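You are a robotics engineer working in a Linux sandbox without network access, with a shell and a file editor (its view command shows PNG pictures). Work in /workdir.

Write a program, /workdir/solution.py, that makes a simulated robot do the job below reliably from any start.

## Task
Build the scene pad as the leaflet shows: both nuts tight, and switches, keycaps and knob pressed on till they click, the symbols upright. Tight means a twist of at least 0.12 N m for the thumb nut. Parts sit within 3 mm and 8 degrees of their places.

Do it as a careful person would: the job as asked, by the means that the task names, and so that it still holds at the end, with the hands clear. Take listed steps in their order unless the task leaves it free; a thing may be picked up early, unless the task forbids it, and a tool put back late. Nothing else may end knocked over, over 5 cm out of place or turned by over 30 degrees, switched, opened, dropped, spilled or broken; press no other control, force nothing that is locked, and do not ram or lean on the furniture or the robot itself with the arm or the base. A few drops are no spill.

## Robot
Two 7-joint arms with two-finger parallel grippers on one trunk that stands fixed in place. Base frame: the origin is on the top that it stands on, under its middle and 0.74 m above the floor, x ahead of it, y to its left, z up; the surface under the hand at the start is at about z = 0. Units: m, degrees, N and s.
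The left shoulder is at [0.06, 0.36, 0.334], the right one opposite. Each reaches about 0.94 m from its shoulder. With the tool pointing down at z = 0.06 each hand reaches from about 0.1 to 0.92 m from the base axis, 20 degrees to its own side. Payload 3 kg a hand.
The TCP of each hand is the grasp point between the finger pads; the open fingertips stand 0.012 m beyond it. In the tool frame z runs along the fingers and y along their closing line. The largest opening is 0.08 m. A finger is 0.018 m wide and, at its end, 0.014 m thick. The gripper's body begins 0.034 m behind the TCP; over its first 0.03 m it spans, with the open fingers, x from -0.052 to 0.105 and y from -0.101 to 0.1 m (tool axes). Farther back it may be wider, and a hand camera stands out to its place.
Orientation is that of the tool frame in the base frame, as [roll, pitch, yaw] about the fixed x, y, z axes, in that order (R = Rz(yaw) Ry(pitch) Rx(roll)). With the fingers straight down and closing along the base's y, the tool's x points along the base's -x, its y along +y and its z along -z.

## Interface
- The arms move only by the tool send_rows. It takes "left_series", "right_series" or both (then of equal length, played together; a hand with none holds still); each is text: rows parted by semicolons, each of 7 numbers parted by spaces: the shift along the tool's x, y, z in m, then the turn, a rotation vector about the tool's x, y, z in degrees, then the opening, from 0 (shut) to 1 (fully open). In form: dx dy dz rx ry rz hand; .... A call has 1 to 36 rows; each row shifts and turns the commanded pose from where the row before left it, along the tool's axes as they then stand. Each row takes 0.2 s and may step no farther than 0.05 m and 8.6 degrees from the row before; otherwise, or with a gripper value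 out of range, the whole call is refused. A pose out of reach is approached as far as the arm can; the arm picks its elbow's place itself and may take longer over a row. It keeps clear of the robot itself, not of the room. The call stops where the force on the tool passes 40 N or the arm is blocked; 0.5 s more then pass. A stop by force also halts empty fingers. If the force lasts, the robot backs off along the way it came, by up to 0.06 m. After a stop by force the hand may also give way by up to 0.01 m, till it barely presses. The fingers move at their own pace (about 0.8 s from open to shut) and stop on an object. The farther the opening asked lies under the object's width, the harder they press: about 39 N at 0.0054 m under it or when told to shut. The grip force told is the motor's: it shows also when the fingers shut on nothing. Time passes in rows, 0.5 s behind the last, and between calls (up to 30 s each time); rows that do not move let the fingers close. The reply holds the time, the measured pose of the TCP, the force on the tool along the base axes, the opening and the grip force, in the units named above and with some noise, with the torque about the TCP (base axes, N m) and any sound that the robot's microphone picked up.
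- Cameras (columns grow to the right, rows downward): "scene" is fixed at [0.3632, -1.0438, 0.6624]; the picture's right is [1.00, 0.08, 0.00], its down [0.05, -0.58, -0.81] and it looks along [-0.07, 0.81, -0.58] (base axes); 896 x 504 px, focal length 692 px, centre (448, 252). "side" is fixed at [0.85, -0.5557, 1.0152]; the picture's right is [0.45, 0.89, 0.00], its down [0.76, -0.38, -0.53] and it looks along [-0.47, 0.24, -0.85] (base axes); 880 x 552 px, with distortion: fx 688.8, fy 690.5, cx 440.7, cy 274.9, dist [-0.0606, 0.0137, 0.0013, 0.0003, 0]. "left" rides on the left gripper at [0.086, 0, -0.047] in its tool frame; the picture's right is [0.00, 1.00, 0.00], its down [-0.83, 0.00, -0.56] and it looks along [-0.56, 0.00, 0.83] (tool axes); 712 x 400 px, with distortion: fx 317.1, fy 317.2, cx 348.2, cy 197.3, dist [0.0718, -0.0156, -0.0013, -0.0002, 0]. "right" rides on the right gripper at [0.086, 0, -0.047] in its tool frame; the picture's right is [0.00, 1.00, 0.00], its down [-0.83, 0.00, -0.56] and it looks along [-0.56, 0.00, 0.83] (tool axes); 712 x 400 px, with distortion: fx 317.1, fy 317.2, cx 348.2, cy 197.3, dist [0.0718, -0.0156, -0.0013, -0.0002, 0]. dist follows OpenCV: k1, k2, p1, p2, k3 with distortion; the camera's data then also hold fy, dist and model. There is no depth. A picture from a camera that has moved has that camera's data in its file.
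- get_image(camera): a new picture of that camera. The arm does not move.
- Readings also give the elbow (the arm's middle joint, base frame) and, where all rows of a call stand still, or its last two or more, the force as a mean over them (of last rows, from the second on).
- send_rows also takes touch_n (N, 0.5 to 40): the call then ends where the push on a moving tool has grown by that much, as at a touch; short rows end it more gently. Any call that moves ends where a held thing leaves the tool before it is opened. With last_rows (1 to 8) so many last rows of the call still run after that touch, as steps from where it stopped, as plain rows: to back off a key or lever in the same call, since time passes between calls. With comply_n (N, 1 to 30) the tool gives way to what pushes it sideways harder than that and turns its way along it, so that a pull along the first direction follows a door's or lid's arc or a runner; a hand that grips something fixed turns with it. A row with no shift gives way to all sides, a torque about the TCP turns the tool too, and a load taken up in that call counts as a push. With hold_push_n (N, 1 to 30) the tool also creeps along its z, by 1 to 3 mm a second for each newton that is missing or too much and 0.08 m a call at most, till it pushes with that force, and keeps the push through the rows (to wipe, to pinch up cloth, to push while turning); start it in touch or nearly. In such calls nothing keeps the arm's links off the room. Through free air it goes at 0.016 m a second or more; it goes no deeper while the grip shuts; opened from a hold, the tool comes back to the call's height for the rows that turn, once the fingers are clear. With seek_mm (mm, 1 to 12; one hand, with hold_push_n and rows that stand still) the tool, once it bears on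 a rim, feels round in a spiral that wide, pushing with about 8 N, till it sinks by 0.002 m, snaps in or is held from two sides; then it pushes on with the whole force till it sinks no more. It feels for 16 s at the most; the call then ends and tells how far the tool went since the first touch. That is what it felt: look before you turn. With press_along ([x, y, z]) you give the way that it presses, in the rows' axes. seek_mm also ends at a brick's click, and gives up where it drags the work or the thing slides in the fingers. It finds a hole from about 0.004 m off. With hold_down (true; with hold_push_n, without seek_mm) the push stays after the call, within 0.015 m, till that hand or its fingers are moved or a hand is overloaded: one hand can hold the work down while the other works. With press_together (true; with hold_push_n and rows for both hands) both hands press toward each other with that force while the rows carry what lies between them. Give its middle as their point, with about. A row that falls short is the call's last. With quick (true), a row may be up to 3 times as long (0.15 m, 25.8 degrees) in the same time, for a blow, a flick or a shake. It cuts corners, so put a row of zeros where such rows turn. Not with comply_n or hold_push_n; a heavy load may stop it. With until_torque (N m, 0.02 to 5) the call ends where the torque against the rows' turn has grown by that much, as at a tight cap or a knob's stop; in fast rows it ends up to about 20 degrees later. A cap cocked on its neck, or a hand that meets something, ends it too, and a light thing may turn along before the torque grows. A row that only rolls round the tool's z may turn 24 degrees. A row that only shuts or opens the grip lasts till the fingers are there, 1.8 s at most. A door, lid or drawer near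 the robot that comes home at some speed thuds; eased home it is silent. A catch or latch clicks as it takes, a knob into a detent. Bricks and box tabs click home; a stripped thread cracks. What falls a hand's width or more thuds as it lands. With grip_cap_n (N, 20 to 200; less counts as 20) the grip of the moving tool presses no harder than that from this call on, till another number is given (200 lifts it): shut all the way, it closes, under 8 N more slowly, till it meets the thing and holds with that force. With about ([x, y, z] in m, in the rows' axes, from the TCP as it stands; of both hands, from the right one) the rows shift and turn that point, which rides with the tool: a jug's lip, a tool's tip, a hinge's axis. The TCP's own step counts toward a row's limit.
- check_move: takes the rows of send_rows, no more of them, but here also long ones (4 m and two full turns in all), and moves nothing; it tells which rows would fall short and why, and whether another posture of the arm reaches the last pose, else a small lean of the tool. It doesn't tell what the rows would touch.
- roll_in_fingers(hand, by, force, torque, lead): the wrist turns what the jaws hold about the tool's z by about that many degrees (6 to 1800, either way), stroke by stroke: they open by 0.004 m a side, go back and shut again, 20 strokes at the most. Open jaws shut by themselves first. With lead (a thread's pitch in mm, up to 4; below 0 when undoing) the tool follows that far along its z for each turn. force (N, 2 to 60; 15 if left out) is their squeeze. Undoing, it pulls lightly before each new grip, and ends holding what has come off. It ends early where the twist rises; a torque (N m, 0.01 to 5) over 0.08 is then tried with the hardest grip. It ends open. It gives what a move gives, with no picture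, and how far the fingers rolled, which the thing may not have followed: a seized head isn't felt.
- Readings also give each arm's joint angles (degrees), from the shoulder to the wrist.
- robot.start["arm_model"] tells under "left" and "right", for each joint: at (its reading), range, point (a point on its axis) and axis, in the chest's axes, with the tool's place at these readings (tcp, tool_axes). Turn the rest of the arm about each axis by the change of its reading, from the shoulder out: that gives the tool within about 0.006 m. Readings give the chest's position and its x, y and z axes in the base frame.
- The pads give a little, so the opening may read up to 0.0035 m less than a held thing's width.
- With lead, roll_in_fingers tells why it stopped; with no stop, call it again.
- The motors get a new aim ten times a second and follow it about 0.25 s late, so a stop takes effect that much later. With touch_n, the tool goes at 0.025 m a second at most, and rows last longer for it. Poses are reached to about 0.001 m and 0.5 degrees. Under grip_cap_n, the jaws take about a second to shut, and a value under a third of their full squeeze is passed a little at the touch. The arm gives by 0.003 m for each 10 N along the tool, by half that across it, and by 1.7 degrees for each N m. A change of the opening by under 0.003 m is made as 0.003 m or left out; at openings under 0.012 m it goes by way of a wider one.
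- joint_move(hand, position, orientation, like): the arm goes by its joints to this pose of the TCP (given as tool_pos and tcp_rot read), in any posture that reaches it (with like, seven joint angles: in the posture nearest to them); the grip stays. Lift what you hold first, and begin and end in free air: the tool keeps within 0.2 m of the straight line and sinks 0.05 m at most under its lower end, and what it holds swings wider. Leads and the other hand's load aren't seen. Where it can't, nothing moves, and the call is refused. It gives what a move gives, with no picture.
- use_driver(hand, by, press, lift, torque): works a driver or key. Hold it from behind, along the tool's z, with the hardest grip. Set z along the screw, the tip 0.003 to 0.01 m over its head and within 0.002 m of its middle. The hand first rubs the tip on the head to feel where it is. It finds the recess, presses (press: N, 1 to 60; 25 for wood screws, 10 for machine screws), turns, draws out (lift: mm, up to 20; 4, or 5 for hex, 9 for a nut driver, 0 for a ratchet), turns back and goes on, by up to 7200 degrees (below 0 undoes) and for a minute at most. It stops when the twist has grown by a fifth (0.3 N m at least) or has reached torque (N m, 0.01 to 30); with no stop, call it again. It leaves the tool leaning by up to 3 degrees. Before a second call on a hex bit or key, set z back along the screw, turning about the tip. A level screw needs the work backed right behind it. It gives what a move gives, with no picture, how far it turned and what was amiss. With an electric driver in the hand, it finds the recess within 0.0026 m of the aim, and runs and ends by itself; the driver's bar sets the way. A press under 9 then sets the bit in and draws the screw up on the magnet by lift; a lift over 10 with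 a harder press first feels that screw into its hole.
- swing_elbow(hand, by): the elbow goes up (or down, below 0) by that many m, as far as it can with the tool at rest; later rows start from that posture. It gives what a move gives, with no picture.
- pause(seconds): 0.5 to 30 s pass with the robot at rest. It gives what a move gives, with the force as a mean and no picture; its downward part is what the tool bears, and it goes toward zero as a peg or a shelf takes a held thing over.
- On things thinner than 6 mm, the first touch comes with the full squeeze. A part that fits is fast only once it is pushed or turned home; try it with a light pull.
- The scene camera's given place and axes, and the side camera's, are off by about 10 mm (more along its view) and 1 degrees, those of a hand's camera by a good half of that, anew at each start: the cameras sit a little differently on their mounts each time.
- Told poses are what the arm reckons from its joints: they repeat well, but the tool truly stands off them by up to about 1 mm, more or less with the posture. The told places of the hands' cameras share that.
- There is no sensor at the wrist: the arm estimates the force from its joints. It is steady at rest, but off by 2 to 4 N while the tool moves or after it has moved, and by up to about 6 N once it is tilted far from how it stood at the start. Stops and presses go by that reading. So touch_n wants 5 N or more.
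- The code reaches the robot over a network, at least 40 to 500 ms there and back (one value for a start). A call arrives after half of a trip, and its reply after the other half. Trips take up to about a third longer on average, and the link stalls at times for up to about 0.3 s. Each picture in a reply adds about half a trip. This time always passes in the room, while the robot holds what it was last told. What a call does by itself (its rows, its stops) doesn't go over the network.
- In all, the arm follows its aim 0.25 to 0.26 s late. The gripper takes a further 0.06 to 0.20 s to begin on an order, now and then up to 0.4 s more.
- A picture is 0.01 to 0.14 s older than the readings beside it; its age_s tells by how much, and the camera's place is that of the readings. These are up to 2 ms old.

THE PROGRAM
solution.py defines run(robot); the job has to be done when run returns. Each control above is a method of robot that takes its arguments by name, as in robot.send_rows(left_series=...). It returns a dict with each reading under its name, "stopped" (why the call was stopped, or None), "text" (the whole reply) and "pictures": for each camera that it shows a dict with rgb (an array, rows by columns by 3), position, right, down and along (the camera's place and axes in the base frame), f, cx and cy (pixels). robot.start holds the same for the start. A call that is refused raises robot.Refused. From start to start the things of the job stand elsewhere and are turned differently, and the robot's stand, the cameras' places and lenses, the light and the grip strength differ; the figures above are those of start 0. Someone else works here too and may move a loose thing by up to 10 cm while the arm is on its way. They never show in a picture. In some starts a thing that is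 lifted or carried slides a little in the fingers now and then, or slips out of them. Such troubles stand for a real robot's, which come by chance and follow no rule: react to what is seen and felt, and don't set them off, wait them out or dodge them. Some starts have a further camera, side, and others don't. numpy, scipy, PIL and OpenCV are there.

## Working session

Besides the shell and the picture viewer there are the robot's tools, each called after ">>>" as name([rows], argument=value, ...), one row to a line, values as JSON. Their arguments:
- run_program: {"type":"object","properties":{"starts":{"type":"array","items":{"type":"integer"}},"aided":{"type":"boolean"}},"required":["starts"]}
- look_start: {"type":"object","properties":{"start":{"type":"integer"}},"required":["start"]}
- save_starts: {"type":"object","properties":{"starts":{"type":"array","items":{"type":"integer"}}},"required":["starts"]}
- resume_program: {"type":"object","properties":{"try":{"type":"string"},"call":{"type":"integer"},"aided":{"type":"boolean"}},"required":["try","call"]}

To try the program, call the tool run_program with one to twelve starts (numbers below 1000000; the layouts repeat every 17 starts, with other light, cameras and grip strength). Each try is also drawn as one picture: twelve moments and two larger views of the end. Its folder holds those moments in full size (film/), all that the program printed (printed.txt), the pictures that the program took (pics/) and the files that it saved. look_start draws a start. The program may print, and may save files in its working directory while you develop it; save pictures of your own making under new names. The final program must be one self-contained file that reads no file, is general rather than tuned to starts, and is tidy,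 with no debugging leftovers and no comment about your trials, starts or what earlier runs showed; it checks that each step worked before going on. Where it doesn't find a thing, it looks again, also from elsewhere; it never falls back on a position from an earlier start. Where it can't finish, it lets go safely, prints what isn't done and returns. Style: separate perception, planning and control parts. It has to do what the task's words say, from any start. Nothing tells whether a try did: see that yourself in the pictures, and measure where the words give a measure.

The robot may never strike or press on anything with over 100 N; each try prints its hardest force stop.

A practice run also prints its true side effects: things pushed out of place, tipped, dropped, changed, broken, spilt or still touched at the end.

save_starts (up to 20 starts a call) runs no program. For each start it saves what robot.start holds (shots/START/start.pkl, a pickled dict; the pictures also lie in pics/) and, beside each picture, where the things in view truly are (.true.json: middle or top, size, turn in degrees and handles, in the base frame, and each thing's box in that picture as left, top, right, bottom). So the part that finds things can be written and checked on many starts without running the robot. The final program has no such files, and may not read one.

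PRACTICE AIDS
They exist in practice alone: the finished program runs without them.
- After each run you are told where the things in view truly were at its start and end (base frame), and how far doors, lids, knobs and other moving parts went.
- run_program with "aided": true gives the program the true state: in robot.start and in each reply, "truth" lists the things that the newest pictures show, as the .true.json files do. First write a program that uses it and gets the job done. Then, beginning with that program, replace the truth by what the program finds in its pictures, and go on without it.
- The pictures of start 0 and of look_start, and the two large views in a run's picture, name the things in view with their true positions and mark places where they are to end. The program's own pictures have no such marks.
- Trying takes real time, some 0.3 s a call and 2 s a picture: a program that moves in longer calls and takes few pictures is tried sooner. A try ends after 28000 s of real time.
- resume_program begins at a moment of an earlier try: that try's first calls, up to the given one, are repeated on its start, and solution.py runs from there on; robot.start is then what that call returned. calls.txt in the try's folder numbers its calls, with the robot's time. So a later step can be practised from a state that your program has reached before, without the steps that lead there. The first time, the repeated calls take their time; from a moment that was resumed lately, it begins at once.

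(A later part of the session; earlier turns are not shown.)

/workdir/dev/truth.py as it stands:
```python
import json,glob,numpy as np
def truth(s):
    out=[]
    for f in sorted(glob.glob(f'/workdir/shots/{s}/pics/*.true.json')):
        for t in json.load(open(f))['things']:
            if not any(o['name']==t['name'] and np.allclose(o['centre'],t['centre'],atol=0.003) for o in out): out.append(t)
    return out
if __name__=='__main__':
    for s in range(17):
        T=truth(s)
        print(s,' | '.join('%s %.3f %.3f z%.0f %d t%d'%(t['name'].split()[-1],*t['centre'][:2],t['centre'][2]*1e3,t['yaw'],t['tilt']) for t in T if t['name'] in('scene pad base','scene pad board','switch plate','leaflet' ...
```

>>> run_program(starts=[0,2,4,8], aided=true)

```text
start 0: the program ran to its end; ended at 122 s after 68 calls; force stops 0; side effects: none; picture: runs/028_start0/film.png
truly, at the start (base frame, m): scene pad board middle [0.399, -0.084, 0.012], turned -39.0 degrees; switch plate middle [0.204, 0.007, 0.015], turned -23.0 degrees; thumb nut middle [0.428, -0.256, 0.006], turned 136.0 degrees; thumb nut middle [0.505, -0.188, 0.006], turned 92.0 degrees; key switch middle [0.317, -0.329, 0.008], turned -54.0 degrees; key switch middle [0.395, -0.42, 0.008], turned 49.0 degrees; key switch middle [0.464, -0.313, 0.008], turned 138.0 degrees; key switch middle [0.433, -0.211, 0.008], turned -68.0 degrees; key switch middle [0.258, -0.416, 0.008], turned 111.0 degrees; key switch middle [0.223, -0.282, 0.008], turned 42.0 degrees; record keycap middle [0.217, -0.465, 0.005], turned -7.0 degrees; play keycap middle [0.55, -0.365, 0.005], turned 21.0 degrees; pause keycap middle [0.492, -0.407, 0.005], turned -6.0 degrees; stop keycap middle [0.399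, -0.285, 0.005], turned 77.0 degrees; plus keycap middle [0.347, -0.402, 0.005], turned 143.0 degrees; minus keycap middle [0.555, -0.211, 0.005], turned 10.0 degrees
truly, at the end (base frame, m): scene pad board middle [0.399, -0.084, 0.012], turned -39.0 degrees; switch plate middle [0.204, 0.007, 0.015], turned -23.0 degrees; thumb nut middle [0.428, -0.256, 0.006], turned 136.0 degrees; thumb nut middle [0.505, -0.188, 0.006], turned 92.0 degrees; key switch middle [0.317, -0.329, 0.008], turned -54.0 degrees; key switch middle [0.395, -0.42, 0.008], turned 49.0 degrees; key switch middle [0.464, -0.313, 0.008], turned 138.0 degrees; key switch middle [0.433, -0.211, 0.008], turned -68.0 degrees; key switch middle [0.258, -0.416, 0.008], turned 111.0 degrees; key switch middle [0.223, -0.282, 0.008], turned 42.0 degrees; record keycap middle [0.217, -0.465, 0.005], turned -7.0 degrees; play keycap middle [0.55, -0.365, 0.005], turned 21.0 degrees; pause keycap middle [0.492, -0.407, 0.005], turned -6.0 degrees; stop keycap middle [0.399, -0.285, 0.005], turned 77.0 degrees; plus keycap middle [0.347, -0.402, 0.005], turned 143.0 degrees; minus keycap middle [0.555, -0.211, 0.005], turned 10.0 degrees
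setback: the place of the nut is out of reach
setback: the place of the nut is out of reach
setback: the place of the nut is out of reach
stopped: the place of the nut is out of reach

start 2: the program ran to its end; ended at 121 s after 68 calls; force stops 0; side effects: none; picture: runs/028_start2/film.png
truly, at the start (base frame, m): scene pad board middle [0.162, 0.097, 0.012], turned 126.0 degrees; switch plate middle [0.396, 0.053, 0.015], turned -97.0 degrees; thumb nut middle [0.361, -0.128, 0.006], turned 57.0 degrees; thumb nut middle [0.152, -0.181, 0.006], turned 160.0 degrees; key switch middle [0.055, -0.121, 0.008], turned 6.0 degrees; key switch middle [0.21, -0.261, 0.008], turned -79.0 degrees; key switch middle [0.423, -0.143, 0.008], turned -106.0 degrees; key switch middle [0.195, -0.162, 0.008], turned -18.0 degrees; key switch middle [0.266, -0.37, 0.008], turned -110.0 degrees; key switch middle [0.204, -0.198, 0.008], turned -80.0 degrees; record keycap middle [0.153, -0.262, 0.005], turned 172.0 degrees; play keycap middle [0.324, -0.429, 0.005], turned 5.0 degrees; pause keycap middle [0.101, -0.117, 0.005], turned -40.0 degrees; stop keycap middle [0.409, -0.196, 0.005], turned -161.0 degrees; plus keycap middle [0.225, -0.484, 0.005], turned -136.0 degrees; minus keycap middle [0.333, -0.319, 0.005], turned 127.0 degrees
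truly, at the end (base frame, m): scene pad board middle [0.162, 0.097, 0.012], turned 126.0 degrees; switch plate middle [0.396, 0.053, 0.015], turned -97.0 degrees; thumb nut middle [0.361, -0.128, 0.006], turned 57.0 degrees; thumb nut middle [0.152, -0.181, 0.006], turned 160.0 degrees; key switch middle [0.055, -0.121, 0.008], turned 6.0 degrees; key switch middle [0.21, -0.261, 0.008], turned -79.0 degrees; key switch middle [0.423, -0.143, 0.008], turned -106.0 degrees; key switch middle [0.195, -0.162, 0.008], turned -18.0 degrees; key switch middle [0.266, -0.37, 0.008], turned -110.0 degrees; key switch middle [0.204, -0.198, 0.008], turned -80.0 degrees; record keycap middle [0.153, -0.262, 0.005], turned 172.0 degrees; play keycap middle [0.324, -0.429, 0.005], turned 5.0 degrees; pause keycap middle [0.101, -0.117, 0.005], turned -40.0 degrees; stop keycap middle [0.409, -0.196, 0.005], turned -161.0 degrees; plus keycap middle [0.225, -0.484, 0.005], turned -136.0 degrees; minus keycap middle [0.333, -0.319, 0.005], turned 127.0 degrees
setback: the place of the nut is out of reach
setback: the place of the nut is out of reach
setback: the place of the nut is out of reach
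stopped: the place of the nut is out of reach

start 4: the program ran to its end; ended at 142 s after 82 calls; force stops 0; side effects: none; picture: runs/028_start4/film.png
truly, at the start (base frame, m): scene pad board middle [0.292, 0.008, 0.022], turned -99.0 degrees; switch plate middle [0.382, -0.007, 0.015], turned -99.0 degrees; thumb nut middle [0.193, -0.426, 0.006], turned -6.0 degrees; thumb nut middle [0.431, -0.505, 0.006], turned 161.0 degrees; key switch middle [0.347, -0.313, 0.008], turned 127.0 degrees; key switch middle [0.32, -0.452, 0.008], turned 169.0 degrees; key switch middle [0.366, -0.275, 0.008], turned -6.0 degrees; key switch middle [0.292, -0.412, 0.008], turned 111.0 degrees; key switch middle [0.427, -0.449, 0.008], turned -61.0 degrees; key switch middle [0.122, -0.575, 0.008], turned -152.0 degrees; record keycap middle [0.239, -0.386, 0.005], turned -61.0 degrees; play keycap middle [0.377, -0.475, 0.005], turned -75.0 degrees; pause keycap middle [0.395, -0.167, 0.005], turned -96.0 degrees; stop keycap middle [0.369, -0.382, 0.005], turned -124.0 degrees; plus keycap middle [0.157, -0.202, 0.005], turned -101.0 degrees; minus keycap middle [0.293, -0.53, 0.005], turned 35.0 degrees
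truly, at the end (base frame, m): scene pad board middle [0.292, 0.007, 0.022], turned -99.0 degrees; switch plate middle [0.382, -0.007, 0.015], turned -99.0 degrees; thumb nut middle [0.193, -0.426, 0.006], turned -6.0 degrees; thumb nut middle [0.431, -0.505, 0.006], turned 161.0 degrees; key switch middle [0.347, -0.313, 0.008], turned 127.0 degrees; key switch middle [0.32, -0.452, 0.008], turned 169.0 degrees; key switch middle [0.366, -0.275, 0.008], turned -6.0 degrees; key switch middle [0.292, -0.412, 0.008], turned 111.0 degrees; key switch middle [0.427, -0.449, 0.008], turned -61.0 degrees; key switch middle [0.122, -0.575, 0.008], turned -152.0 degrees; record keycap middle [0.239, -0.386, 0.005], turned -61.0 degrees; play keycap middle [0.377, -0.475, 0.005], turned -75.0 degrees; pause keycap middle [0.395, -0.167, 0.005], turned -96.0 degrees; stop keycap middle [0.369, -0.382, 0.005], turned -124.0 degrees; plus keycap middle [0.157, -0.202, 0.005], turned -101.0 degrees; minus keycap middle [0.293, -0.53, 0.005], turned 35.0 degrees
setback: the fingers met something at the board
setback: the fingers met something at the board
setback: the fingers met something at the board
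stopped: the fingers met something at the board

start 8: the program ran to its end; ended at 90 s after 45 calls; force stops 0; side effects: none; picture: runs/028_start8/film.png
truly, at the start (base frame, m): scene pad board middle [0.202, 0.273, 0.012], turned -151.0 degrees; switch plate middle [0.5, 0.325, 0.015], turned -102.0 degrees; thumb nut middle [0.284, 0.318, 0.006], turned 59.0 degrees; thumb nut middle [0.178, 0.069, 0.006], turned -123.0 degrees; key switch middle [0.117, 0.013, 0.008], turned -58.0 degrees; key switch middle [0.12, 0.063, 0.008], turned 178.0 degrees; key switch middle [0.256, -0.072, 0.008], turned 169.0 degrees; key switch middle [0.357, 0.104, 0.008], turned 116.0 degrees; key switch middle [0.228, 0.03, 0.008], turned -44.0 degrees; key switch middle [0.072, 0.078, 0.008], turned 100.0 degrees; record keycap middle [0.44, 0.168, 0.005], turned 4.0 degrees; play keycap middle [-0.031, 0.104, 0.005], turned -67.0 degrees; pause keycap middle [0.129, -0.065, 0.005], turned -140.0 degrees; stop keycap middle [0.286, 0.041, 0.005], turned 87.0 degrees; plus keycap middle [0.469, 0.126, 0.005], turned -127.0 degrees; minus keycap middle [0.158, 0.129, 0.005], turned 101.0 degrees
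truly, at the end (base frame, m): scene pad board middle [0.202, 0.273, 0.012], turned -151.0 degrees; switch plate middle [0.5, 0.325, 0.015], turned -102.0 degrees; thumb nut middle [0.284, 0.318, 0.006], turned 59.0 degrees; thumb nut middle [0.178, 0.069, 0.006], turned -123.0 degrees; key switch middle [0.117, 0.013, 0.008], turned -58.0 degrees; key switch middle [0.12, 0.063, 0.008], turned 178.0 degrees; key switch middle [0.256, -0.072, 0.008], turned 169.0 degrees; key switch middle [0.357, 0.104, 0.008], turned 116.0 degrees; key switch middle [0.228, 0.03, 0.008], turned -44.0 degrees; key switch middle [0.072, 0.078, 0.008], turned 100.0 degrees; record keycap middle [0.44, 0.168, 0.005], turned 4.0 degrees; play keycap middle [-0.031, 0.104, 0.005], turned -67.0 degrees; pause keycap middle [0.129, -0.065, 0.005], turned -140.0 degrees; stop keycap middle [0.286, 0.041, 0.005], turned 87.0 degrees; plus keycap middle [0.469, 0.126, 0.005], turned -127.0 degrees; minus keycap middle [0.158, 0.129, 0.005], turned 101.0 degrees
setback: the place of the nut is out of reach
setback: the place of the nut is out of reach
setback: the place of the nut is out of reach
stopped: the place of the nut is out of reach
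```

```bash
cd /workdir; cut -c1-230 runs/028_start0/log.txt | tail -22; echo; cut -c1-250 runs/028_start4/log.txt | tail -32; cat dev/t_plan.py dev/t_room.py dev/lib.py dev/show.py
```

```text
  camera ([-2.74 1.66 -1.65 | -0.17 -0.01 -0.82], [299.82 -194.32 0.02 | -0.26 0.12 -44.99])
> feel_deck (right) 
! SETBACK in feel_deck the place of the nut is out of reach
> recover () 
> calibrate (right) 
   #56 100.3 r joint  [300.1, -194.2, 130.2] [-179.7, 0.3, 98.9] q [-8, -26, 56, 172, 45, 31, 86]  dq [1, 0, -1, 0, -1, 0, 1] F [-0.3, -0.5, -0.8] Mz 0.19 gap 79.9 
   #57 picture 21
  fit track_pad base_edges [21] [299.77 -194.56 0.04 | -0.34 0.27 -45.06] 0.99/207 moved [0.14 1.21 0.04 | -0.34 0.27 -0.08]
   #58 103.8 r joint  [300.6, -194.0, 129.9] [-179.9, -0.4, -176.0] q [-9, -26, 58, 172, 46, 32, 0]  dq [0, 0, 0, 0, 0, 0, 0] F [-1.0, 1.4, 0.2] Mz 0.05 gap 79.9 
   #59 picture 22
   #60 107.0 r joint  [300.6, -194.0, 129.7] [179.7, 0.0, -91.0] q [-8, -26, 56, 172, 46, 31, -85]  dq [1, 1, -1, 0, -1, 0, 0] F [-0.4, 0.6, 0.2] Mz 0.12 gap 79.9 
   #61 picture 23
   #62 110.2 r joint  [300.4, -193.4, 129.7] [179.8, 0.0, -6.1] q [-5, -25, 53, 173, 42, 29, -167]  dq [3, 2, -4, 0, -4, -2, 3] F [-0.8, 1.0, 0.0] Mz 0.17 gap 79.9 
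   #63 picture 24
   #64 114.8 r joint  [258.5, -151.6, 190.6] [-179.8, -0.3, -135.0] q [13, -42, 44, 172, 38, 48, -25]  dq [1, 1, -1, 0, -1, -1, 1] F [-0.5, 1.3, -0.9] Mz 0.03 gap 79.9 
   #65 picture 25
   #66 117.3 r joint  [343.1, -236.5, 189.5] [179.6, -0.3, -134.9] q [26, -28, -3, 171, -2, 38, -20]  dq [0, 0, 0, 0, 0, 0, 0] F [0.0, 0.7, 0.2] Mz 0.17 gap 79.9 
   #67 picture 26
  camera ([-2.13 0.60 -1.38 | -0.38 -0.16 -0.68], [299.89 -194.48 -0.34 | -0.16 0.14 -45.17])
> feel_deck (right) 
! SETBACK in feel_deck the place of the nut is out of reach
   #68 121.7 r joint  [205.8, -202.9, 744.3] [-180.0, -22.0, -132.9] q [46, -20, 1, 70, 0, 152, 0]  dq [-1, 0, 1, 0, 0, 0, 0] F [-0.2, 0.5, 1.2] Mz 0.09 gap 79.9 

  fit locate board_edges [19] [291.58 8.12 4.72 | 1.22 -0.27 -98.92] 0.64/118 moved [-0.12 -0.01 -0.10 | 0.11 -0.20 0.38]
   #68 120.4 l 5 rows  [286.1, -29.6, 36.3] [179.6, -1.0, -8.8] q [58, 22, 1, 146, -4, 12, -125]  F [-5.0, -1.3, 3.2] Mz -0.09 gap 23.9 
   #69 122.3 l 15 rows {'touch_n': 5.0} [286.1, -29.4, 31.9] [179.6, -1.0, -8.8] q [58, 22, 1, 145, -4, 11, -125]  F [-3.0, 1.3, 0.4] Mz -0.10 gap 23.9 stopped in row 6 (left hand): the force on the tool changed by as much as was asked
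< touch True 0.0s
! SETBACK in take the fingers met something at the board
> recover () 
   #70 123.9 l 5 rows  [285.0, -29.0, 84.5] [179.6, -1.0, -8.8] q [57, 13, 3, 147, -4, 19, -126]  F [-2.2, 0.0, 1.2] Mz -0.05 gap 23.9 
> mount (board) 
> find (board) 
> examine (board, [292.22 7.63 8.00 | 0.00 0.00 78.00]) 
< outlook (left, [  60.08     3.901   -4.608  143.124    0.575   32.989 -170.) 0.1s
   #71 125.9 l joint  [326.6, -26.7, 159.8] [-179.8, 0.0, -45.1] q [55, 4, 0, 143, 0, 33, -169]  dq [-5, 0, 5, 0, -1, 0, 1] F [-0.8, -0.9, 0.0] Mz -0.16 gap 23.9 
   #72 picture 20
  discover board 20 [291.90 8.05 4.75 | 1.08 -0.37 -99.13] 0.92/130 from [296.95 5.41 8.00 | 0.00 0.00 78.00]
< examine [291.90 8.05 4.75 | 1.08 -0.37 -99.13] 0.4s
< find [291.90 8.05 4.75 | 1.08 -0.37 -99.13] 0.4s
< to_seat (Plan(12 l [38.00 0.00 15.20 | 180.00 0.00 90.00]), Plan(26 l [38.00 -0.00 15.20 | -180.00 0.00 -90.00]), Plan(114 r [38.00 0.00 15.20 | 180.00 0.00 90.00]) ..4) 0.1s
> take (board, [291.90 8.05 4.75 | 1.08 -0.37 -99.13], Plan(12 l [38.00 0.00 15.20 | 180.00 0.00 90.00])) 
   #73 128.3 l joint  [284.2, -28.6, 110.0] [179.6, -1.0, -8.9] q [60, 8, 0, 148, -2, 23, -128]  dq [-2, 0, 2, 0, 0, 0, 0] F [-3.1, 1.3, 1.5] Mz -0.07 gap 23.9 
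   #74 129.1 l 1 rows {'grip_cap_n': 40} [284.4, -28.7, 110.2] [179.6, -1.0, -9.0] q [59, 8, 1, 148, -2, 23, -128]  F [-3.2, 1.3, 1.5] Mz -0.07 gap 23.9 
   #75 picture 21
  fit locate board_edges [21] [291.96 7.88 4.61 | 1.09 -0.24 -99.09] 0.84/130 moved [0.16 0.08 -0.15 | 0.01 0.13 0.04]
   #76 131.0 l 5 rows  [285.5, -30.1, 46.4] [179.6, -1.0, -9.0] q [59, 20, 1, 146, -3, 13, -126]  F [-2.5, -0.3, -0.2] Mz 0.01 gap 23.9 
   #77 picture 22
  fit locate board_edges [22] [291.44 8.13 4.79 | 1.11 -0.19 -99.04] 0.64/118 moved [-0.16 -0.54 0.19 | 0.02 0.05 0.05]
   #78 132.9 l 5 rows  [285.5, -29.8, 36.3] [-179.9, -1.0, -9.0] q [60, 22, 0, 145, -4, 13, -126]  F [-3.2, 1.2, 1.7] Mz -0.02 gap 23.9 
   #79 135.4 l 15 rows {'touch_n': 5.0} [285.7, -29.8, 26.4] [-179.9, -1.0, -9.0] q [60, 23, 0, 145, -4, 11, -126]  F [-2.2, 0.6, 1.0] Mz -0.10 gap 23.9 stopped in row 10 (left hand): the force on the tool changed by as much as was asked
< touch True 0.0s
! SETBACK in take the fingers met something at the board
   #80 137.0 l 5 rows  [285.2, -29.1, 85.0] [-179.9, -1.0, -9.1] q [58, 13, 2, 147, -4, 20, -126]  F [-3.6, -0.4, 0.7] Mz -0.11 gap 23.9 
   #81 139.5 l joint  [365.0, -39.8, 415.6] [-171.3, -6.6, 62.9] q [55, -4, -2, 108, -2, 86, -63]  dq [3, 0, -3, 0, 0, 0, 0] F [-3.2, -0.5, 0.6] Mz -0.21 gap 23.9 
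   #82 141.8 l joint  [206.7, 203.1, 744.4] [-179.9, -21.6, 133.2] q [46, -20, 0, 70, 0, 152, 0]  dq [-1, 0, 0, 0, 0, 0, 0] F [-1.3, 0.8, 1.6] Mz -0.09 gap 23.9 
exec(open('/workdir/dev/t_reach.py').read().split("if __name__=='__main__':\n  for")[0])
def kind_of(name):
    w=name.split()
    return {'thumb':NUT,'key':SWITCH,'volume':KNOB}.get(w[0]) or CAPS.get(w[0])
for s in map(int,sys.argv[1:]):
    room,arms,B=room_of(s); L=R[{3:2,7:2,5:4,14:2,16:0}.get(s,s)][0]
    bench=Bench(L,B); pl=Planner(room,bench); bench.sheets={}
    T=[t for t in truth(s) if t['size'][0]<0.03]
    bench.blobs=[Blob(np.array([*t['centre'][:2],0]),kind_of(t['name']).name,0.2) for t in T]
    out=[]; t0=time.time(); side={'left':0,'right':0}
    order={k.kind.name:i for i,k in reversed(list(enumerate(SEATS)))}
    for t in sorted(T,key=lambda t:(order[kind_of(t['name']).name],norm(np.array(t['centre'][:2])-B[:2,3]))):
        k=kind_of(t['name']); P=level(*t['centre'][:2],0,t['yaw']); seat=SEATS[order[k.name]]
        plans=pl.to_seat(arms,P,seat)
        if not plans or plans[0].cost>EASY:
            p2=pl.out_of_corner(arms,k,P)
            g=p2[0].grip if p2 else None
            out.append('%s(%d,%d) %s->%s'%(k.name,*P[:2,3]*1e3,'%.0f'%plans[0].cost if plans else '-', '%.0f %s t%.0f k%.0f o%.0f'%(p2[0].cost,p2[0].arm.side[0],np.degrees(np.arcsin(g[2,0])),wrap(yaw_of(g),90),1e3*norm(tips_of(g)[:2])) if p2 else 'NONE'))
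        else: side[plans[0].arm.side]+=1
        bench.taken(k,P)
    print(s,len(T),side,'; '.join(out),'%.0fs'%(time.time()-t0),flush=True)
exec(open('/workdir/dev/lib.py').read())
class A:
    def __init__(s, side, d): s.side=side; s.chain=Chain(side,d['arm_model'][side]['range']); s.q=np.array(d[side+'_joint angles'])
for st in range(17):
    d=pickle.load(open(f'/workdir/shots/{st}/start.pkl','rb'))
    arms=[A(s,d) for s in SIDES]; R=Room(arms); dice=np.random.default_rng(0); out=[]
    for a in arms: a.q=a.chain.follow(a.q, raised(a.chain.tool(a.q),0.06))
    for a in sorted(arms, key=lambda a:-a.chain.tool(a.q)[0,3]):
        c=R.clearance(a,[perch(b) for b in (15,30,45,60,75)]); t=time.time()
        r=next(R.routes(a,perch(47),NO_LOAD,dice),None)
        out.append((a.side,np.round(c*1e3).tolist(),r and len(r),round(time.time()-t,1)))
        if r: a.q=r[-1]
    print(st,out)
"""exec's the source modules into one namespace for offline work"""
import glob, pickle, sys, time
for _f in sorted(glob.glob('/workdir/src/*.py')) + ['/workdir/dev/show.py']:
    exec(compile(open(_f).read(), _f, 'exec'))
np.set_printoptions(precision=3, suppress=True, linewidth=170)
def load(run):
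    out = []
    for l in pickle.load(open(f'/workdir/runs/{run}/log.pkl', 'rb')):
        pic = dict(l['pic'])
        if pic['rgb'].ndim < 3: pic['rgb'] = cv2.imdecode(pic['rgb'], 1)
        v = View(pic, l['fix']); v.tool = v.told @ inv(MOUNT); v.info = l; v.side = l.get('side') or l.get('hand')
        for finger in finger_corners(l['gap']): v.hide(apply(v.tool, finger))
        if 'readings' in l:
            class A: pass
            v.arms = []
            for s in SIDES:
                a = A(); a.side = s; a.chain = Chain(s, RANGES); a.q = np.array(l['readings'][s + '_joint angles']); v.arms.append(a)
        out.append(v)
    return out
RANGES = [[-164, 164], [-99, 99], [-164, 164], [6, 174], [-164, 164], [-33, 179], [-209, 119]]


def overlay(v, pose, shape, scale=4, pad=15, box=None):
    T = inv(v.camera) @ pose
    e = moved(T, shape(place_of(inv(T))))
    shown, uv, n = in_picture(v, e)
    h, w = v.rgb.shape[:2]
    if not len(uv): return v.rgb.astype(np.uint8)
    a = np.clip(uv.min(0) - pad, 0, [w - 2, h - 2]).astype(int); b = np.clip(uv.max(0) + pad, 2, [w, h]).astype(int)
    if box: a, b = np.array(box[:2]), np.array(box[2:])
    im = cv2.resize(v.rgb[a[1]:b[1], a[0]:b[0]], None, fx=scale, fy=scale, interpolation=cv2.INTER_CUBIC).clip(0, 255).astype(np.uint8)
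    off, g = trace(v, uv, n, e.hue[shown], 1.5)
    for p, o, s in zip((uv - a + 0.5) * scale - 0.5, off, g):
        cv2.circle(im, tuple(np.round(p).astype(int)), 1, (0, 255, 255) if s > FAINT and abs(o) < 0.6 else (255, 0, 255), -1)
    return im


def contact_sheet(ims, name, cols=4):
    h = max(i.shape[0] for i in ims); w = max(i.shape[1] for i in ims)
    W = np.zeros((h * ((len(ims) + cols - 1) // cols), w * cols, 3), np.uint8)
    for j, i in enumerate(ims): W[j // cols * h:j // cols * h + i.shape[0], j % cols * w:j % cols * w + i.shape[1]] = i
    cv2.imwrite(name, W[..., ::-1])


def rectified(v, T, x0, x1, y0, y1, res, step):
    X, Y = np.meshgrid(np.arange(x0, x1, res), np.arange(y1, y0, -res))
    im = v.sample(v.project(apply(T, np.stack([X, Y, 0 * X], -1)))).astype(np.uint8)
    if step:
        o = im.copy()
        for x in np.arange(np.ceil(x0 / step) * step, x1, step):
            u = int(round((x - x0) / res)); cv2.line(o, (u, 0), (u, im.shape[0]), (0, 255, 255), 1); cv2.putText(im, '%d' % round(x * 1e3), (u + 1, 10), 0, 0.33, (255, 255, 0))
        for y in np.arange(np.ceil(y0 / step) * step, y1, step):
            u = int(round((y1 - y) / res)); cv2.line(o, (0, u), (im.shape[1], u), (0, 255, 255), 1); cv2.putText(im, '%d' % round(y * 1e3), (1, u - 1), 0, 0.33, (255, 255, 0))
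        im = cv2.addWeighted(im, 0.75, o, 0.25, 0)
    return im


def fmt(T):
    r = Rotation.from_matrix(T[:3, :3]).as_euler('xyz', degrees=True)
    return '[%.2f %.2f %.2f | %.2f %.2f %.2f]' % (*T[:3, 3] * 1e3, *r)
```

```bash
cd /workdir; grep -h -B1 "touch_n" runs/026_start0/log.txt runs/028_start4/log.txt | grep -v "^--" | sed -E 's/q \[[^]]*\]//; s/\[-?1[78][0-9.]+, [^]]*\]//' | cut -c1-150 | head -70; cat dev/t_reach.py
```

```text
   #24 41.2 l 4 rows  [300.3, -194.9, 33.2]    F [0.3, -0.3, -2.3] gap 0.0 
   #25 43.6 l 12 rows {'touch_n': 5.0} [300.3, -194.2, 26.4]    F [0.4, -0.2, -1.6] gap 0.0 stopped in row 8 (left hand): the force on the tool change
   #46 84.0 r 4 rows  [300.3, -194.6, 32.0]    F [0.0, 0.4, -0.7] gap 0.0 
   #47 86.2 r 13 rows {'touch_n': 5.0} [300.2, -194.5, 26.4]    F [-0.4, 0.8, 0.7] gap 0.0 stopped in row 7 (right hand): the force on the tool change
   #59 104.4 r 5 rows  [429.2, -107.3, 31.3]    F [0.6, 1.2, 0.3] gap 24.1 
   #60 108.5 r 16 rows {'touch_n': 5.0} [428.5, -107.7, 15.9]    F [-1.2, 0.5, 1.9] gap 24.1 stopped in row 16 (right hand): the force on the tool cha
   #70 127.7 r 5 rows  [443.7, -104.4, 36.1]    F [-0.3, -0.1, -0.8] gap 10.8 
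   #71 132.5 r 20 rows {'touch_n': 5.0} [444.9, -104.5, 16.6]    F [0.0, -0.6, 0.7] gap 10.8 stopped in row 20 (right hand): the force on the tool cha
   #82 145.7 r 5 rows  [444.3, -103.9, 31.0]    F [-0.8, -0.5, 0.3] gap 23.8 
   #83 149.4 r 15 rows {'touch_n': 5.0} [444.4, -103.8, 15.9]    F [0.2, 1.4, 2.9] gap 23.8 
   #108 189.2 r 5 rows  [326.9, -221.2, 52.5]    F [-0.3, 0.2, -1.1] gap 10.8 
   #109 194.2 r 22 rows {'touch_n': 5.0} [327.2, -220.7, 28.3]    F [-0.4, -0.3, 0.0] gap 10.8 stopped in row 22 (right hand): the force on the tool c
   #124 218.1 r 5 rows   [179.5, 0.1, 157.4]   F [0.0, 1.3, -0.4] gap 69.8 
   #125 221.8 r 15 rows {'touch_n': 5.0}  [179.5, 0.1, 157.4]   F [0.5, 0.4, 0.5] gap 69.8 
   #142 251.0 r 5 rows  [284.4, -179.1, 48.1]    F [0.0, 0.7, -0.7] gap 57.2 
   #143 255.5 r 21 rows {'touch_n': 5.0} [284.6, -178.4, 27.9]    F [-0.6, 0.4, 0.9] gap 57.2 stopped in row 19 (right hand): the force on the tool ch
   #159 278.7 r 5 rows  [430.6, -255.3, 30.3]    F [-0.3, 0.6, -0.7] gap 29.5 
   #160 283.1 r 20 rows {'touch_n': 5.0} [430.7, -254.9, 12.6]    F [-0.5, 0.3, -0.2] gap 29.5 stopped in row 18 (right hand): the force on the tool c
   #182 315.5 r 5 rows  [258.2, -135.3, 53.9]    F [1.1, -0.1, -0.2] gap 16.6 
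   #183 319.1 r 17 rows {'touch_n': 5.0} [258.2, -135.0, 41.0]    F [0.7, 1.2, 0.6] gap 16.6 stopped in row 15 (right hand): the force on the tool cha
   #276 470.2 r 5 rows  [505.5, -189.6, 30.9]    F [0.5, 0.9, -0.2] gap 29.2 
   #277 474.4 r 20 rows {'touch_n': 5.0} [505.9, -189.5, 12.5]    F [-0.4, 1.0, -0.1] gap 29.2 stopped in row 17 (right hand): the force on the tool c
  fit track_pad plate_edges [50] [298.46 -193.38 13.52 | -0.01 0.04 -45.22] 0.97/98 moved [-0.16 -0.13 0.05 | -0.01 0.04 -0.05]
   #292 494.4 r 16 rows {'touch_n': 5.0} [356.8, -235.6, 49.4]    F [0.0, 0.0, 0.3] gap 16.9 stopped in row 4 (right hand): the force on the tool chan
  fit track_pad plate_edges [51] [298.45 -193.42 13.49 | -0.01 0.06 -45.22] 0.96/98 moved [0.04 -0.03 -0.02 | -0.01 0.06 0.00]
   #295 497.4 r 17 rows {'touch_n': 5.0} [356.8, -235.7, 49.3]    F [-0.5, 0.1, 0.9] gap 16.9 stopped in row 4 (right hand): the force on the tool cha
   #301 504.4 r 5 rows  [356.9, -234.4, 51.8]    F [-0.6, 0.5, 0.6] gap 16.9 
   #302 507.5 r 17 rows {'touch_n': 5.0} [357.0, -235.0, 40.6]    F [-0.5, 0.4, 0.6] gap 16.9 stopped in row 12 (right hand): the force on the tool ch
   #390 658.1 l 5 rows  [222.0, -282.2, 31.5]    F [-1.4, -1.1, 0.0] gap 28.1 
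   #391 662.7 l 20 rows {'touch_n': 5.0} [222.5, -282.8, 12.5]    F [-1.2, -0.2, 0.0] gap 28.1 stopped in row 19 (left hand): the force on the tool ch
  fit track_pad plate_edges [60] [298.60 -193.51 15.93 | -0.04 0.19 -46.43] 0.90/58 moved [-0.21 -0.35 0.00 | -0.04 0.19 -0.25]
   #402 677.2 l 10 rows {'touch_n': 5.0} [282.9, -150.4, 33.0]    F [0.5, -1.0, 0.2] gap 14.4 stopped in row 9 (left hand): the force on the tool chan
   #406 683.3 l 5 rows  [283.1, -150.3, 53.2]    F [0.1, 0.5, -1.6] gap 0.0 
   #407 686.2 l 10 rows {'touch_n': 5.0} [283.0, -150.7, 44.3]    F [1.2, -0.1, 0.5] gap 0.0 stopped in row 10 (left hand): the force on the tool chan
   #458 762.4 l 5 rows  [316.3, -329.6, 32.1]    F [-0.6, -0.9, -1.8] gap 27.7 
   #459 767.0 l 20 rows {'touch_n': 5.0} [316.4, -329.2, 12.4]    F [0.6, -1.3, -0.7] gap 27.7 stopped in row 19 (left hand): the force on the tool ch
  fit track_pad plate_edges [82] [298.62 -193.76 16.15 | -0.02 0.16 -46.43] 0.89/81 moved [-0.01 -0.10 0.00 | -0.02 0.16 -0.02]
   #472 783.3 l 10 rows {'touch_n': 5.0} [299.1, -167.6, 32.9]    F [0.9, -0.6, -0.7] gap 14.4 stopped in row 10 (left hand): the force on the tool ch
   #476 789.2 l 5 rows  [299.1, -167.4, 53.6]    F [-0.3, -0.8, -1.0] gap 0.0 
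   #477 792.0 l 11 rows {'touch_n': 5.0} [299.1, -167.9, 44.5]    F [-1.2, -0.1, 0.1] gap 0.0 stopped in row 10 (left hand): the force on the tool cha
   #22 38.8 l 4 rows  [275.1, -249.8, 26.7]    F [-4.2, 1.0, 2.3] Mz -0.03 gap 0.0 
   #23 40.2 l 12 rows {'touch_n': 5.0} [275.2, -250.0, 26.6]    F [-3.5, 0.9, 1.1] Mz -0.06 gap 0.0 stopped in row 4 (left hand): the force on the too
   #44 79.0 r 4 rows  [275.1, -249.1, 42.0]    F [0.3, 0.8, 2.2] Mz -0.11 gap 0.0 
   #45 82.1 r 12 rows {'touch_n': 5.0} [275.4, -249.6, 29.1]    F [0.6, 0.7, 2.5] Mz 0.03 gap 0.0 
   #58 104.1 l 5 rows  [286.3, -30.6, 36.3]    F [-1.5, 0.7, 0.5] Mz 0.06 gap 23.9 
   #59 106.9 l 15 rows {'touch_n': 5.0} [286.3, -30.7, 26.2]    F [-2.5, 1.2, 0.2] Mz -0.01 gap 23.9 stopped in row 11 (left hand): the force on the t
   #68 120.4 l 5 rows  [286.1, -29.6, 36.3]    F [-5.0, -1.3, 3.2] Mz -0.09 gap 23.9 
   #69 122.3 l 15 rows {'touch_n': 5.0} [286.1, -29.4, 31.9]    F [-3.0, 1.3, 0.4] Mz -0.10 gap 23.9 stopped in row 6 (left hand): the force on the to
   #78 132.9 l 5 rows  [285.5, -29.8, 36.3]    F [-3.2, 1.2, 1.7] Mz -0.02 gap 23.9 
   #79 135.4 l 15 rows {'touch_n': 5.0} [285.7, -29.8, 26.4]    F [-2.2, 0.6, 1.0] Mz -0.10 gap 23.9 stopped in row 10 (left hand): the force on the t
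exec(open('/workdir/dev/lib.py').read())
exec(open('/workdir/dev/truth.py').read().split('if __name__')[0])
R=pickle.load(open('/workdir/dev/rooms.pkl','rb'))
class A:
    def __init__(s,side,q): s.side=side; s.chain=Chain(side,RANGES); s.q=np.array(q,float)
def room_of(s):
    st=pickle.load(open(f'/workdir/shots/{s}/start.pkl','rb'))
    arms=[A(x,st[x+'_joint angles']) for x in SIDES]; room=Room(arms)
    for a in arms: a.q=PERCH.copy()
    L,B=R[{3:2,7:2,5:4,14:2,16:0}.get(s,s)]
    room.furnish(L,B[:3,1]); return room,arms,B
if __name__=='__main__':
  for s in range(17):
    room,arms,B=room_of(s); out=[]
    for t in truth(s):
        if t['size'][0]>0.03: continue
        P=level(*t['centre'][:2],0,t['yaw'])
        if min(norm(P[:2,3]-c) for c in ((0.06,.36),(0.06,-.36)))>0.26 and norm(P[:2,3])>0.2: continue
        def n(tilt,yaws,side=0):
            c=0
            for y in yaws:
                G=P@level(0,0,0.004,y)@DOWN@turn('y',tilt)@turn('x',side)@shift(z=-FINGERTIP)
                c+=any(np.isfinite(room.posture(a,[raised(G,0.06),G])[1]) for a in arms)
            return c
        k=n(0,range(0,360,90))
        if k<2: out.append('%s(%d,%d) up %d/4'%(t['name'].split()[0],*P[:2,3]*1e3,k)+(' any %d/12'%n(0,range(15,360,30))+' tilts %s'%[n(tl,range(15,360,30)) for tl in (-40,-25,-12,12,25,40)] if k==0 else ''))
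    print(s,'; '.join(out),flush=True)
```

```bash
cd /workdir; grep -v picture runs/028_start4/log.txt | head -52 | sed -E 's/ dq \[[^]]*\]//' | cut -c1-190
```

```text
> get_bearings () 
   #1 1.2 l 3 rows  [553.5, -82.7, 349.7] [180.0, 0.0, -179.9] q [40, 20, 3, 89, -1, 71, 43]  F [-2.2, -0.5, 0.3] Mz -0.01 gap 79.9 
   #2 2.5 r 3 rows  [358.2, -547.3, 382.3] [-180.0, 0.0, -180.0] q [-32, -37, 0, 146, 0, 71, -32]  F [1.2, 0.8, 0.6] Mz 0.08 gap 79.9 
   #3 5.2 l joint  [206.2, 203.1, 743.9] [179.9, -22.0, 133.1] q [46, -20, 0, 70, 0, 152, 0]  F [-3.9, -0.2, 0.3] Mz -0.07 gap 79.9 
   #4 8.3 r joint  [206.1, -202.8, 744.0] [-179.8, -21.8, -133.1] q [47, -20, 0, 70, 0, 152, 0]  F [1.1, 2.4, 0.3] Mz -0.05 gap 79.9 
  fit find_leaflet_and_base leaflet_edges [0, 1] [507.42 -337.73 -0.04 | -0.00 -0.00 -84.76] 0.46/160 moved [10.34 6.54 -0.04 | -0.00 -0.00 0.24]
  fit find_leaflet_and_base base_edges [0] [284.26 -256.19 0.01 | -0.00 -0.00 -89.82] 0.47/189 moved [0.19 -1.74 0.01 | -0.00 -0.00 0.18]
  fit find_leaflet_and_base base_edges [0] [284.39 -256.45 -0.00 | 0.00 -0.00 90.17] 0.54/189 moved [-0.45 1.61 -0.00 | 0.00 -0.00 0.17]
  fit find_leaflet_and_base base_edges [1] [278.77 -260.49 0.02 | -0.00 -0.00 -89.58] 0.69/216 moved [0.49 -3.23 0.02 | -0.00 -0.00 0.42]
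  fit find_leaflet_and_base base_edges [1] [278.75 -260.47 0.03 | -0.00 0.00 90.46] 0.59/216 moved [-0.47 3.25 0.03 | -0.00 0.00 0.46]
> calibrate (left) 
   #7 14.7 l joint  [451.8, -139.8, 409.1] [179.0, 2.9, -174.7] q [58, 13, -6, 90, -2, 76, 58]  F [-1.4, -1.9, 0.5] Mz -0.01 gap 79.9 
   #8 16.3 l joint  [279.0, -260.4, 129.8] [180.0, 0.1, -164.6] q [72, 33, -1, 102, 1, 44, 85]  F [-1.6, 2.1, 2.2] Mz 0.02 gap 79.9 
  fit track_pad base_edges [2] [281.64 -244.04 -6.81 | 0.51 -0.23 -89.99] 0.98/216 moved [0.56 0.87 -6.81 | 0.51 -0.23 -0.41]
   #10 19.6 l joint  [278.9, -260.9, 130.1] [-179.9, -0.1, 110.5] q [70, 33, 1, 102, -1, 45, 2]  F [-3.1, 0.6, -0.6] Mz -0.24 gap 79.9 
   #12 22.8 l joint  [278.4, -261.0, 130.0] [180.0, 0.2, 25.4] q [74, 33, -4, 102, 3, 44, -86]  F [-2.3, 0.7, 1.3] Mz -0.02 gap 79.9 
   #14 25.8 l joint  [278.9, -260.5, 129.9] [-179.9, -0.1, -59.7] q [71, 33, 0, 102, 0, 44, -169]  F [-2.5, 0.5, 0.1] Mz -0.14 gap 79.9 
   #16 30.3 l joint  [278.3, -200.5, 190.2] [179.9, 0.2, 90.2] q [66, 19, 2, 115, -1, 46, -20]  F [-1.7, -0.1, 0.0] Mz -0.13 gap 79.9 
   #18 32.3 l joint  [279.6, -320.4, 189.8] [-179.7, -0.1, 45.2] q [70, 38, 3, 84, -2, 58, -62]  F [-2.5, 0.7, -0.2] Mz -0.18 gap 79.9 
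  camera ([-5.14 -3.74 -3.62 | 0.63 0.30 0.14], [275.89 -249.80 -6.89 | 0.13 -0.13 -89.99])
> feel_deck (left) 
   #20 34.5 l joint  [275.8, -249.8, 85.2] [-179.9, 0.1, 90.3] q [71, 36, 0, 105, 1, 39, -20]  F [-1.7, -2.2, -1.1] Mz -0.01 gap 79.9 
   #21 37.4 l 1 rows {'grip_cap_n': 40} [275.8, -249.8, 84.9] [-179.9, 0.0, 90.2] q [71, 36, 0, 105, 1, 39, -20]  F [-1.8, -2.1, -1.1] Mz -0.02 gap 0.0 
   #22 38.8 l 4 rows  [275.1, -249.8, 26.7] [-179.9, 0.0, 90.2] q [71, 43, 0, 103, 0, 34, -19]  F [-4.2, 1.0, 2.3] Mz -0.03 gap 0.0 
   #23 40.2 l 12 rows {'touch_n': 5.0} [275.2, -250.0, 26.6] [-179.9, 0.0, 90.2] q [71, 43, 0, 103, 0, 34, -19]  F [-3.5, 0.9, 1.1] Mz -0.06 gap 0.0 stopped in row 4 (left hand): the force o
< touch True 0.0s
  fit feel_deck base_edges [8] [275.69 -249.60 -6.79 | 0.04 -0.15 -89.99] 0.81/182 moved [-0.19 -0.20 0.10 | -0.09 -0.02 0.00]
   #25 42.0 l 5 rows  [275.6, -249.4, 84.7] [-179.9, 0.0, 90.2] q [70, 36, 0, 105, 0, 39, -19]  F [-1.3, -0.6, -0.9] Mz -0.18 gap 0.0 
   #26 43.3 l 1 rows {'grip_cap_n': 40} [275.6, -249.5, 84.6] [-179.9, 0.0, 89.7] q [70, 36, 0, 105, 0, 39, -20]  F [-2.0, -1.3, 0.0] Mz -0.16 gap 40.0 
> calibrate (right) 
   #27 46.0 l joint  [399.4, -86.9, 348.7] [177.7, -22.0, 113.3] q [59, 15, -4, 93, -6, 92, -12]  F [-2.5, 1.2, 1.1] Mz -0.26 gap 40.0 
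   #28 48.3 l joint  [205.8, 203.4, 744.5] [-179.8, -21.8, 132.7] q [48, -20, 0, 70, 0, 152, 0]  F [-1.8, 0.4, 1.4] Mz -0.03 gap 40.0 
   #29 51.2 r joint  [649.5, -153.9, 517.5] [-114.9, 29.5, -136.1] q [74, -5, -40, 112, -78, 63, 43]  F [0.4, 1.0, 3.3] Mz -0.31 gap 79.9 
   #30 53.0 r joint  [567.8, -92.1, 271.7] [-125.3, 17.1, -97.0] q [84, 2, -58, 134, -117, 19, 63]  F [1.4, -1.3, 3.8] Mz 0.06 gap 79.9 
   #31 54.9 r joint  [275.3, -249.8, 123.0] [-179.8, -0.2, -86.9] q [103, 12, -84, 155, -153, -26, 81]  F [0.7, 0.7, 2.9] Mz 0.02 gap 79.9 
  fit track_pad base_edges [9] [284.68 -256.17 8.50 | -0.04 -0.23 -89.50] 0.98/254 moved [11.37 0.79 8.50 | -0.04 -0.23 0.49]
   #33 58.2 r joint  [275.5, -249.6, 122.9] [179.9, -0.2, -1.7] q [101, 10, -81, 154, -158, -25, 2]  F [0.3, 0.4, 2.2] Mz 0.07 gap 79.9 
   #35 61.2 r joint  [275.2, -249.4, 123.0] [179.8, -0.1, 82.9] q [101, 10, -81, 154, -158, -25, -83]  F [1.0, -1.1, 2.4] Mz 0.05 gap 79.9 
   #37 64.2 r joint  [275.7, -249.8, 123.3] [-179.9, 0.1, 168.1] q [99, 9, -78, 154, -160, -25, -166]  F [2.5, 0.4, 1.0] Mz 0.03 gap 79.9 
   #39 67.8 r joint  [377.9, -91.2, 264.5] [-163.4, -26.8, -18.5] q [44, -25, -7, 163, -50, 19, -84]  F [0.9, -0.2, 2.3] Mz 0.02 gap 79.9 
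   #40 71.2 r joint  [275.5, -189.5, 183.0] [-179.9, 0.1, 180.0] q [-11, -61, 64, 172, 61, 64, -3]  F [0.5, 0.4, 2.4] Mz 0.06 gap 79.9 
  camera ([8.78 4.99 4.23 | -0.26 -0.18 0.36], [275.97 -249.51 8.36 | 0.04 -0.16 -89.92])
> feel_deck (right) 
   #42 74.8 r joint  [275.7, -249.7, 85.1] [179.9, 0.0, 90.2] q [-33, 20, 75, 160, 125, -24, 2]  F [0.4, 1.0, 1.8] Mz -0.05 gap 79.9 
   #43 77.6 r 1 rows {'grip_cap_n': 40} [275.8, -249.8, 84.8] [-180.0, 0.0, 90.2] q [-33, 20, 74, 160, 125, -24, 2]  F [0.3, 1.0, 1.7] Mz -0.03 gap 0.0 
   #44 79.0 r 4 rows  [275.1, -249.1, 42.0] [-180.0, 0.0, 90.2] q [-4, 18, 49, 164, 104, -14, 28]  F [0.3, 0.8, 2.2] Mz -0.11 gap 0.0 
   #45 82.1 r 12 rows {'touch_n': 5.0} [275.4, -249.6, 29.1] [-180.0, 0.0, 90.2] q [27, 16, 19, 163, 107, -6, 28]  F [0.6, 0.7, 2.5] Mz 0.03 gap 0.0 
< touch False 0.0s
   #46 84.0 r 5 rows  [275.4, -250.1, 84.2] [-180.0, 0.0, 90.2] q [-32, 20, 73, 160, 126, -24, 2]  F [0.6, 1.3, 2.3] Mz 0.02 gap 0.0 
   #47 85.2 r 1 rows {'grip_cap_n': 40} [275.4, -250.1, 84.1] [-180.0, 0.0, 90.2] q [-32, 20, 73, 160, 126, -24, 2]  F [0.7, 1.4, 2.4] Mz 0.02 gap 40.0 
> mount (board) 
> find (board) 
```

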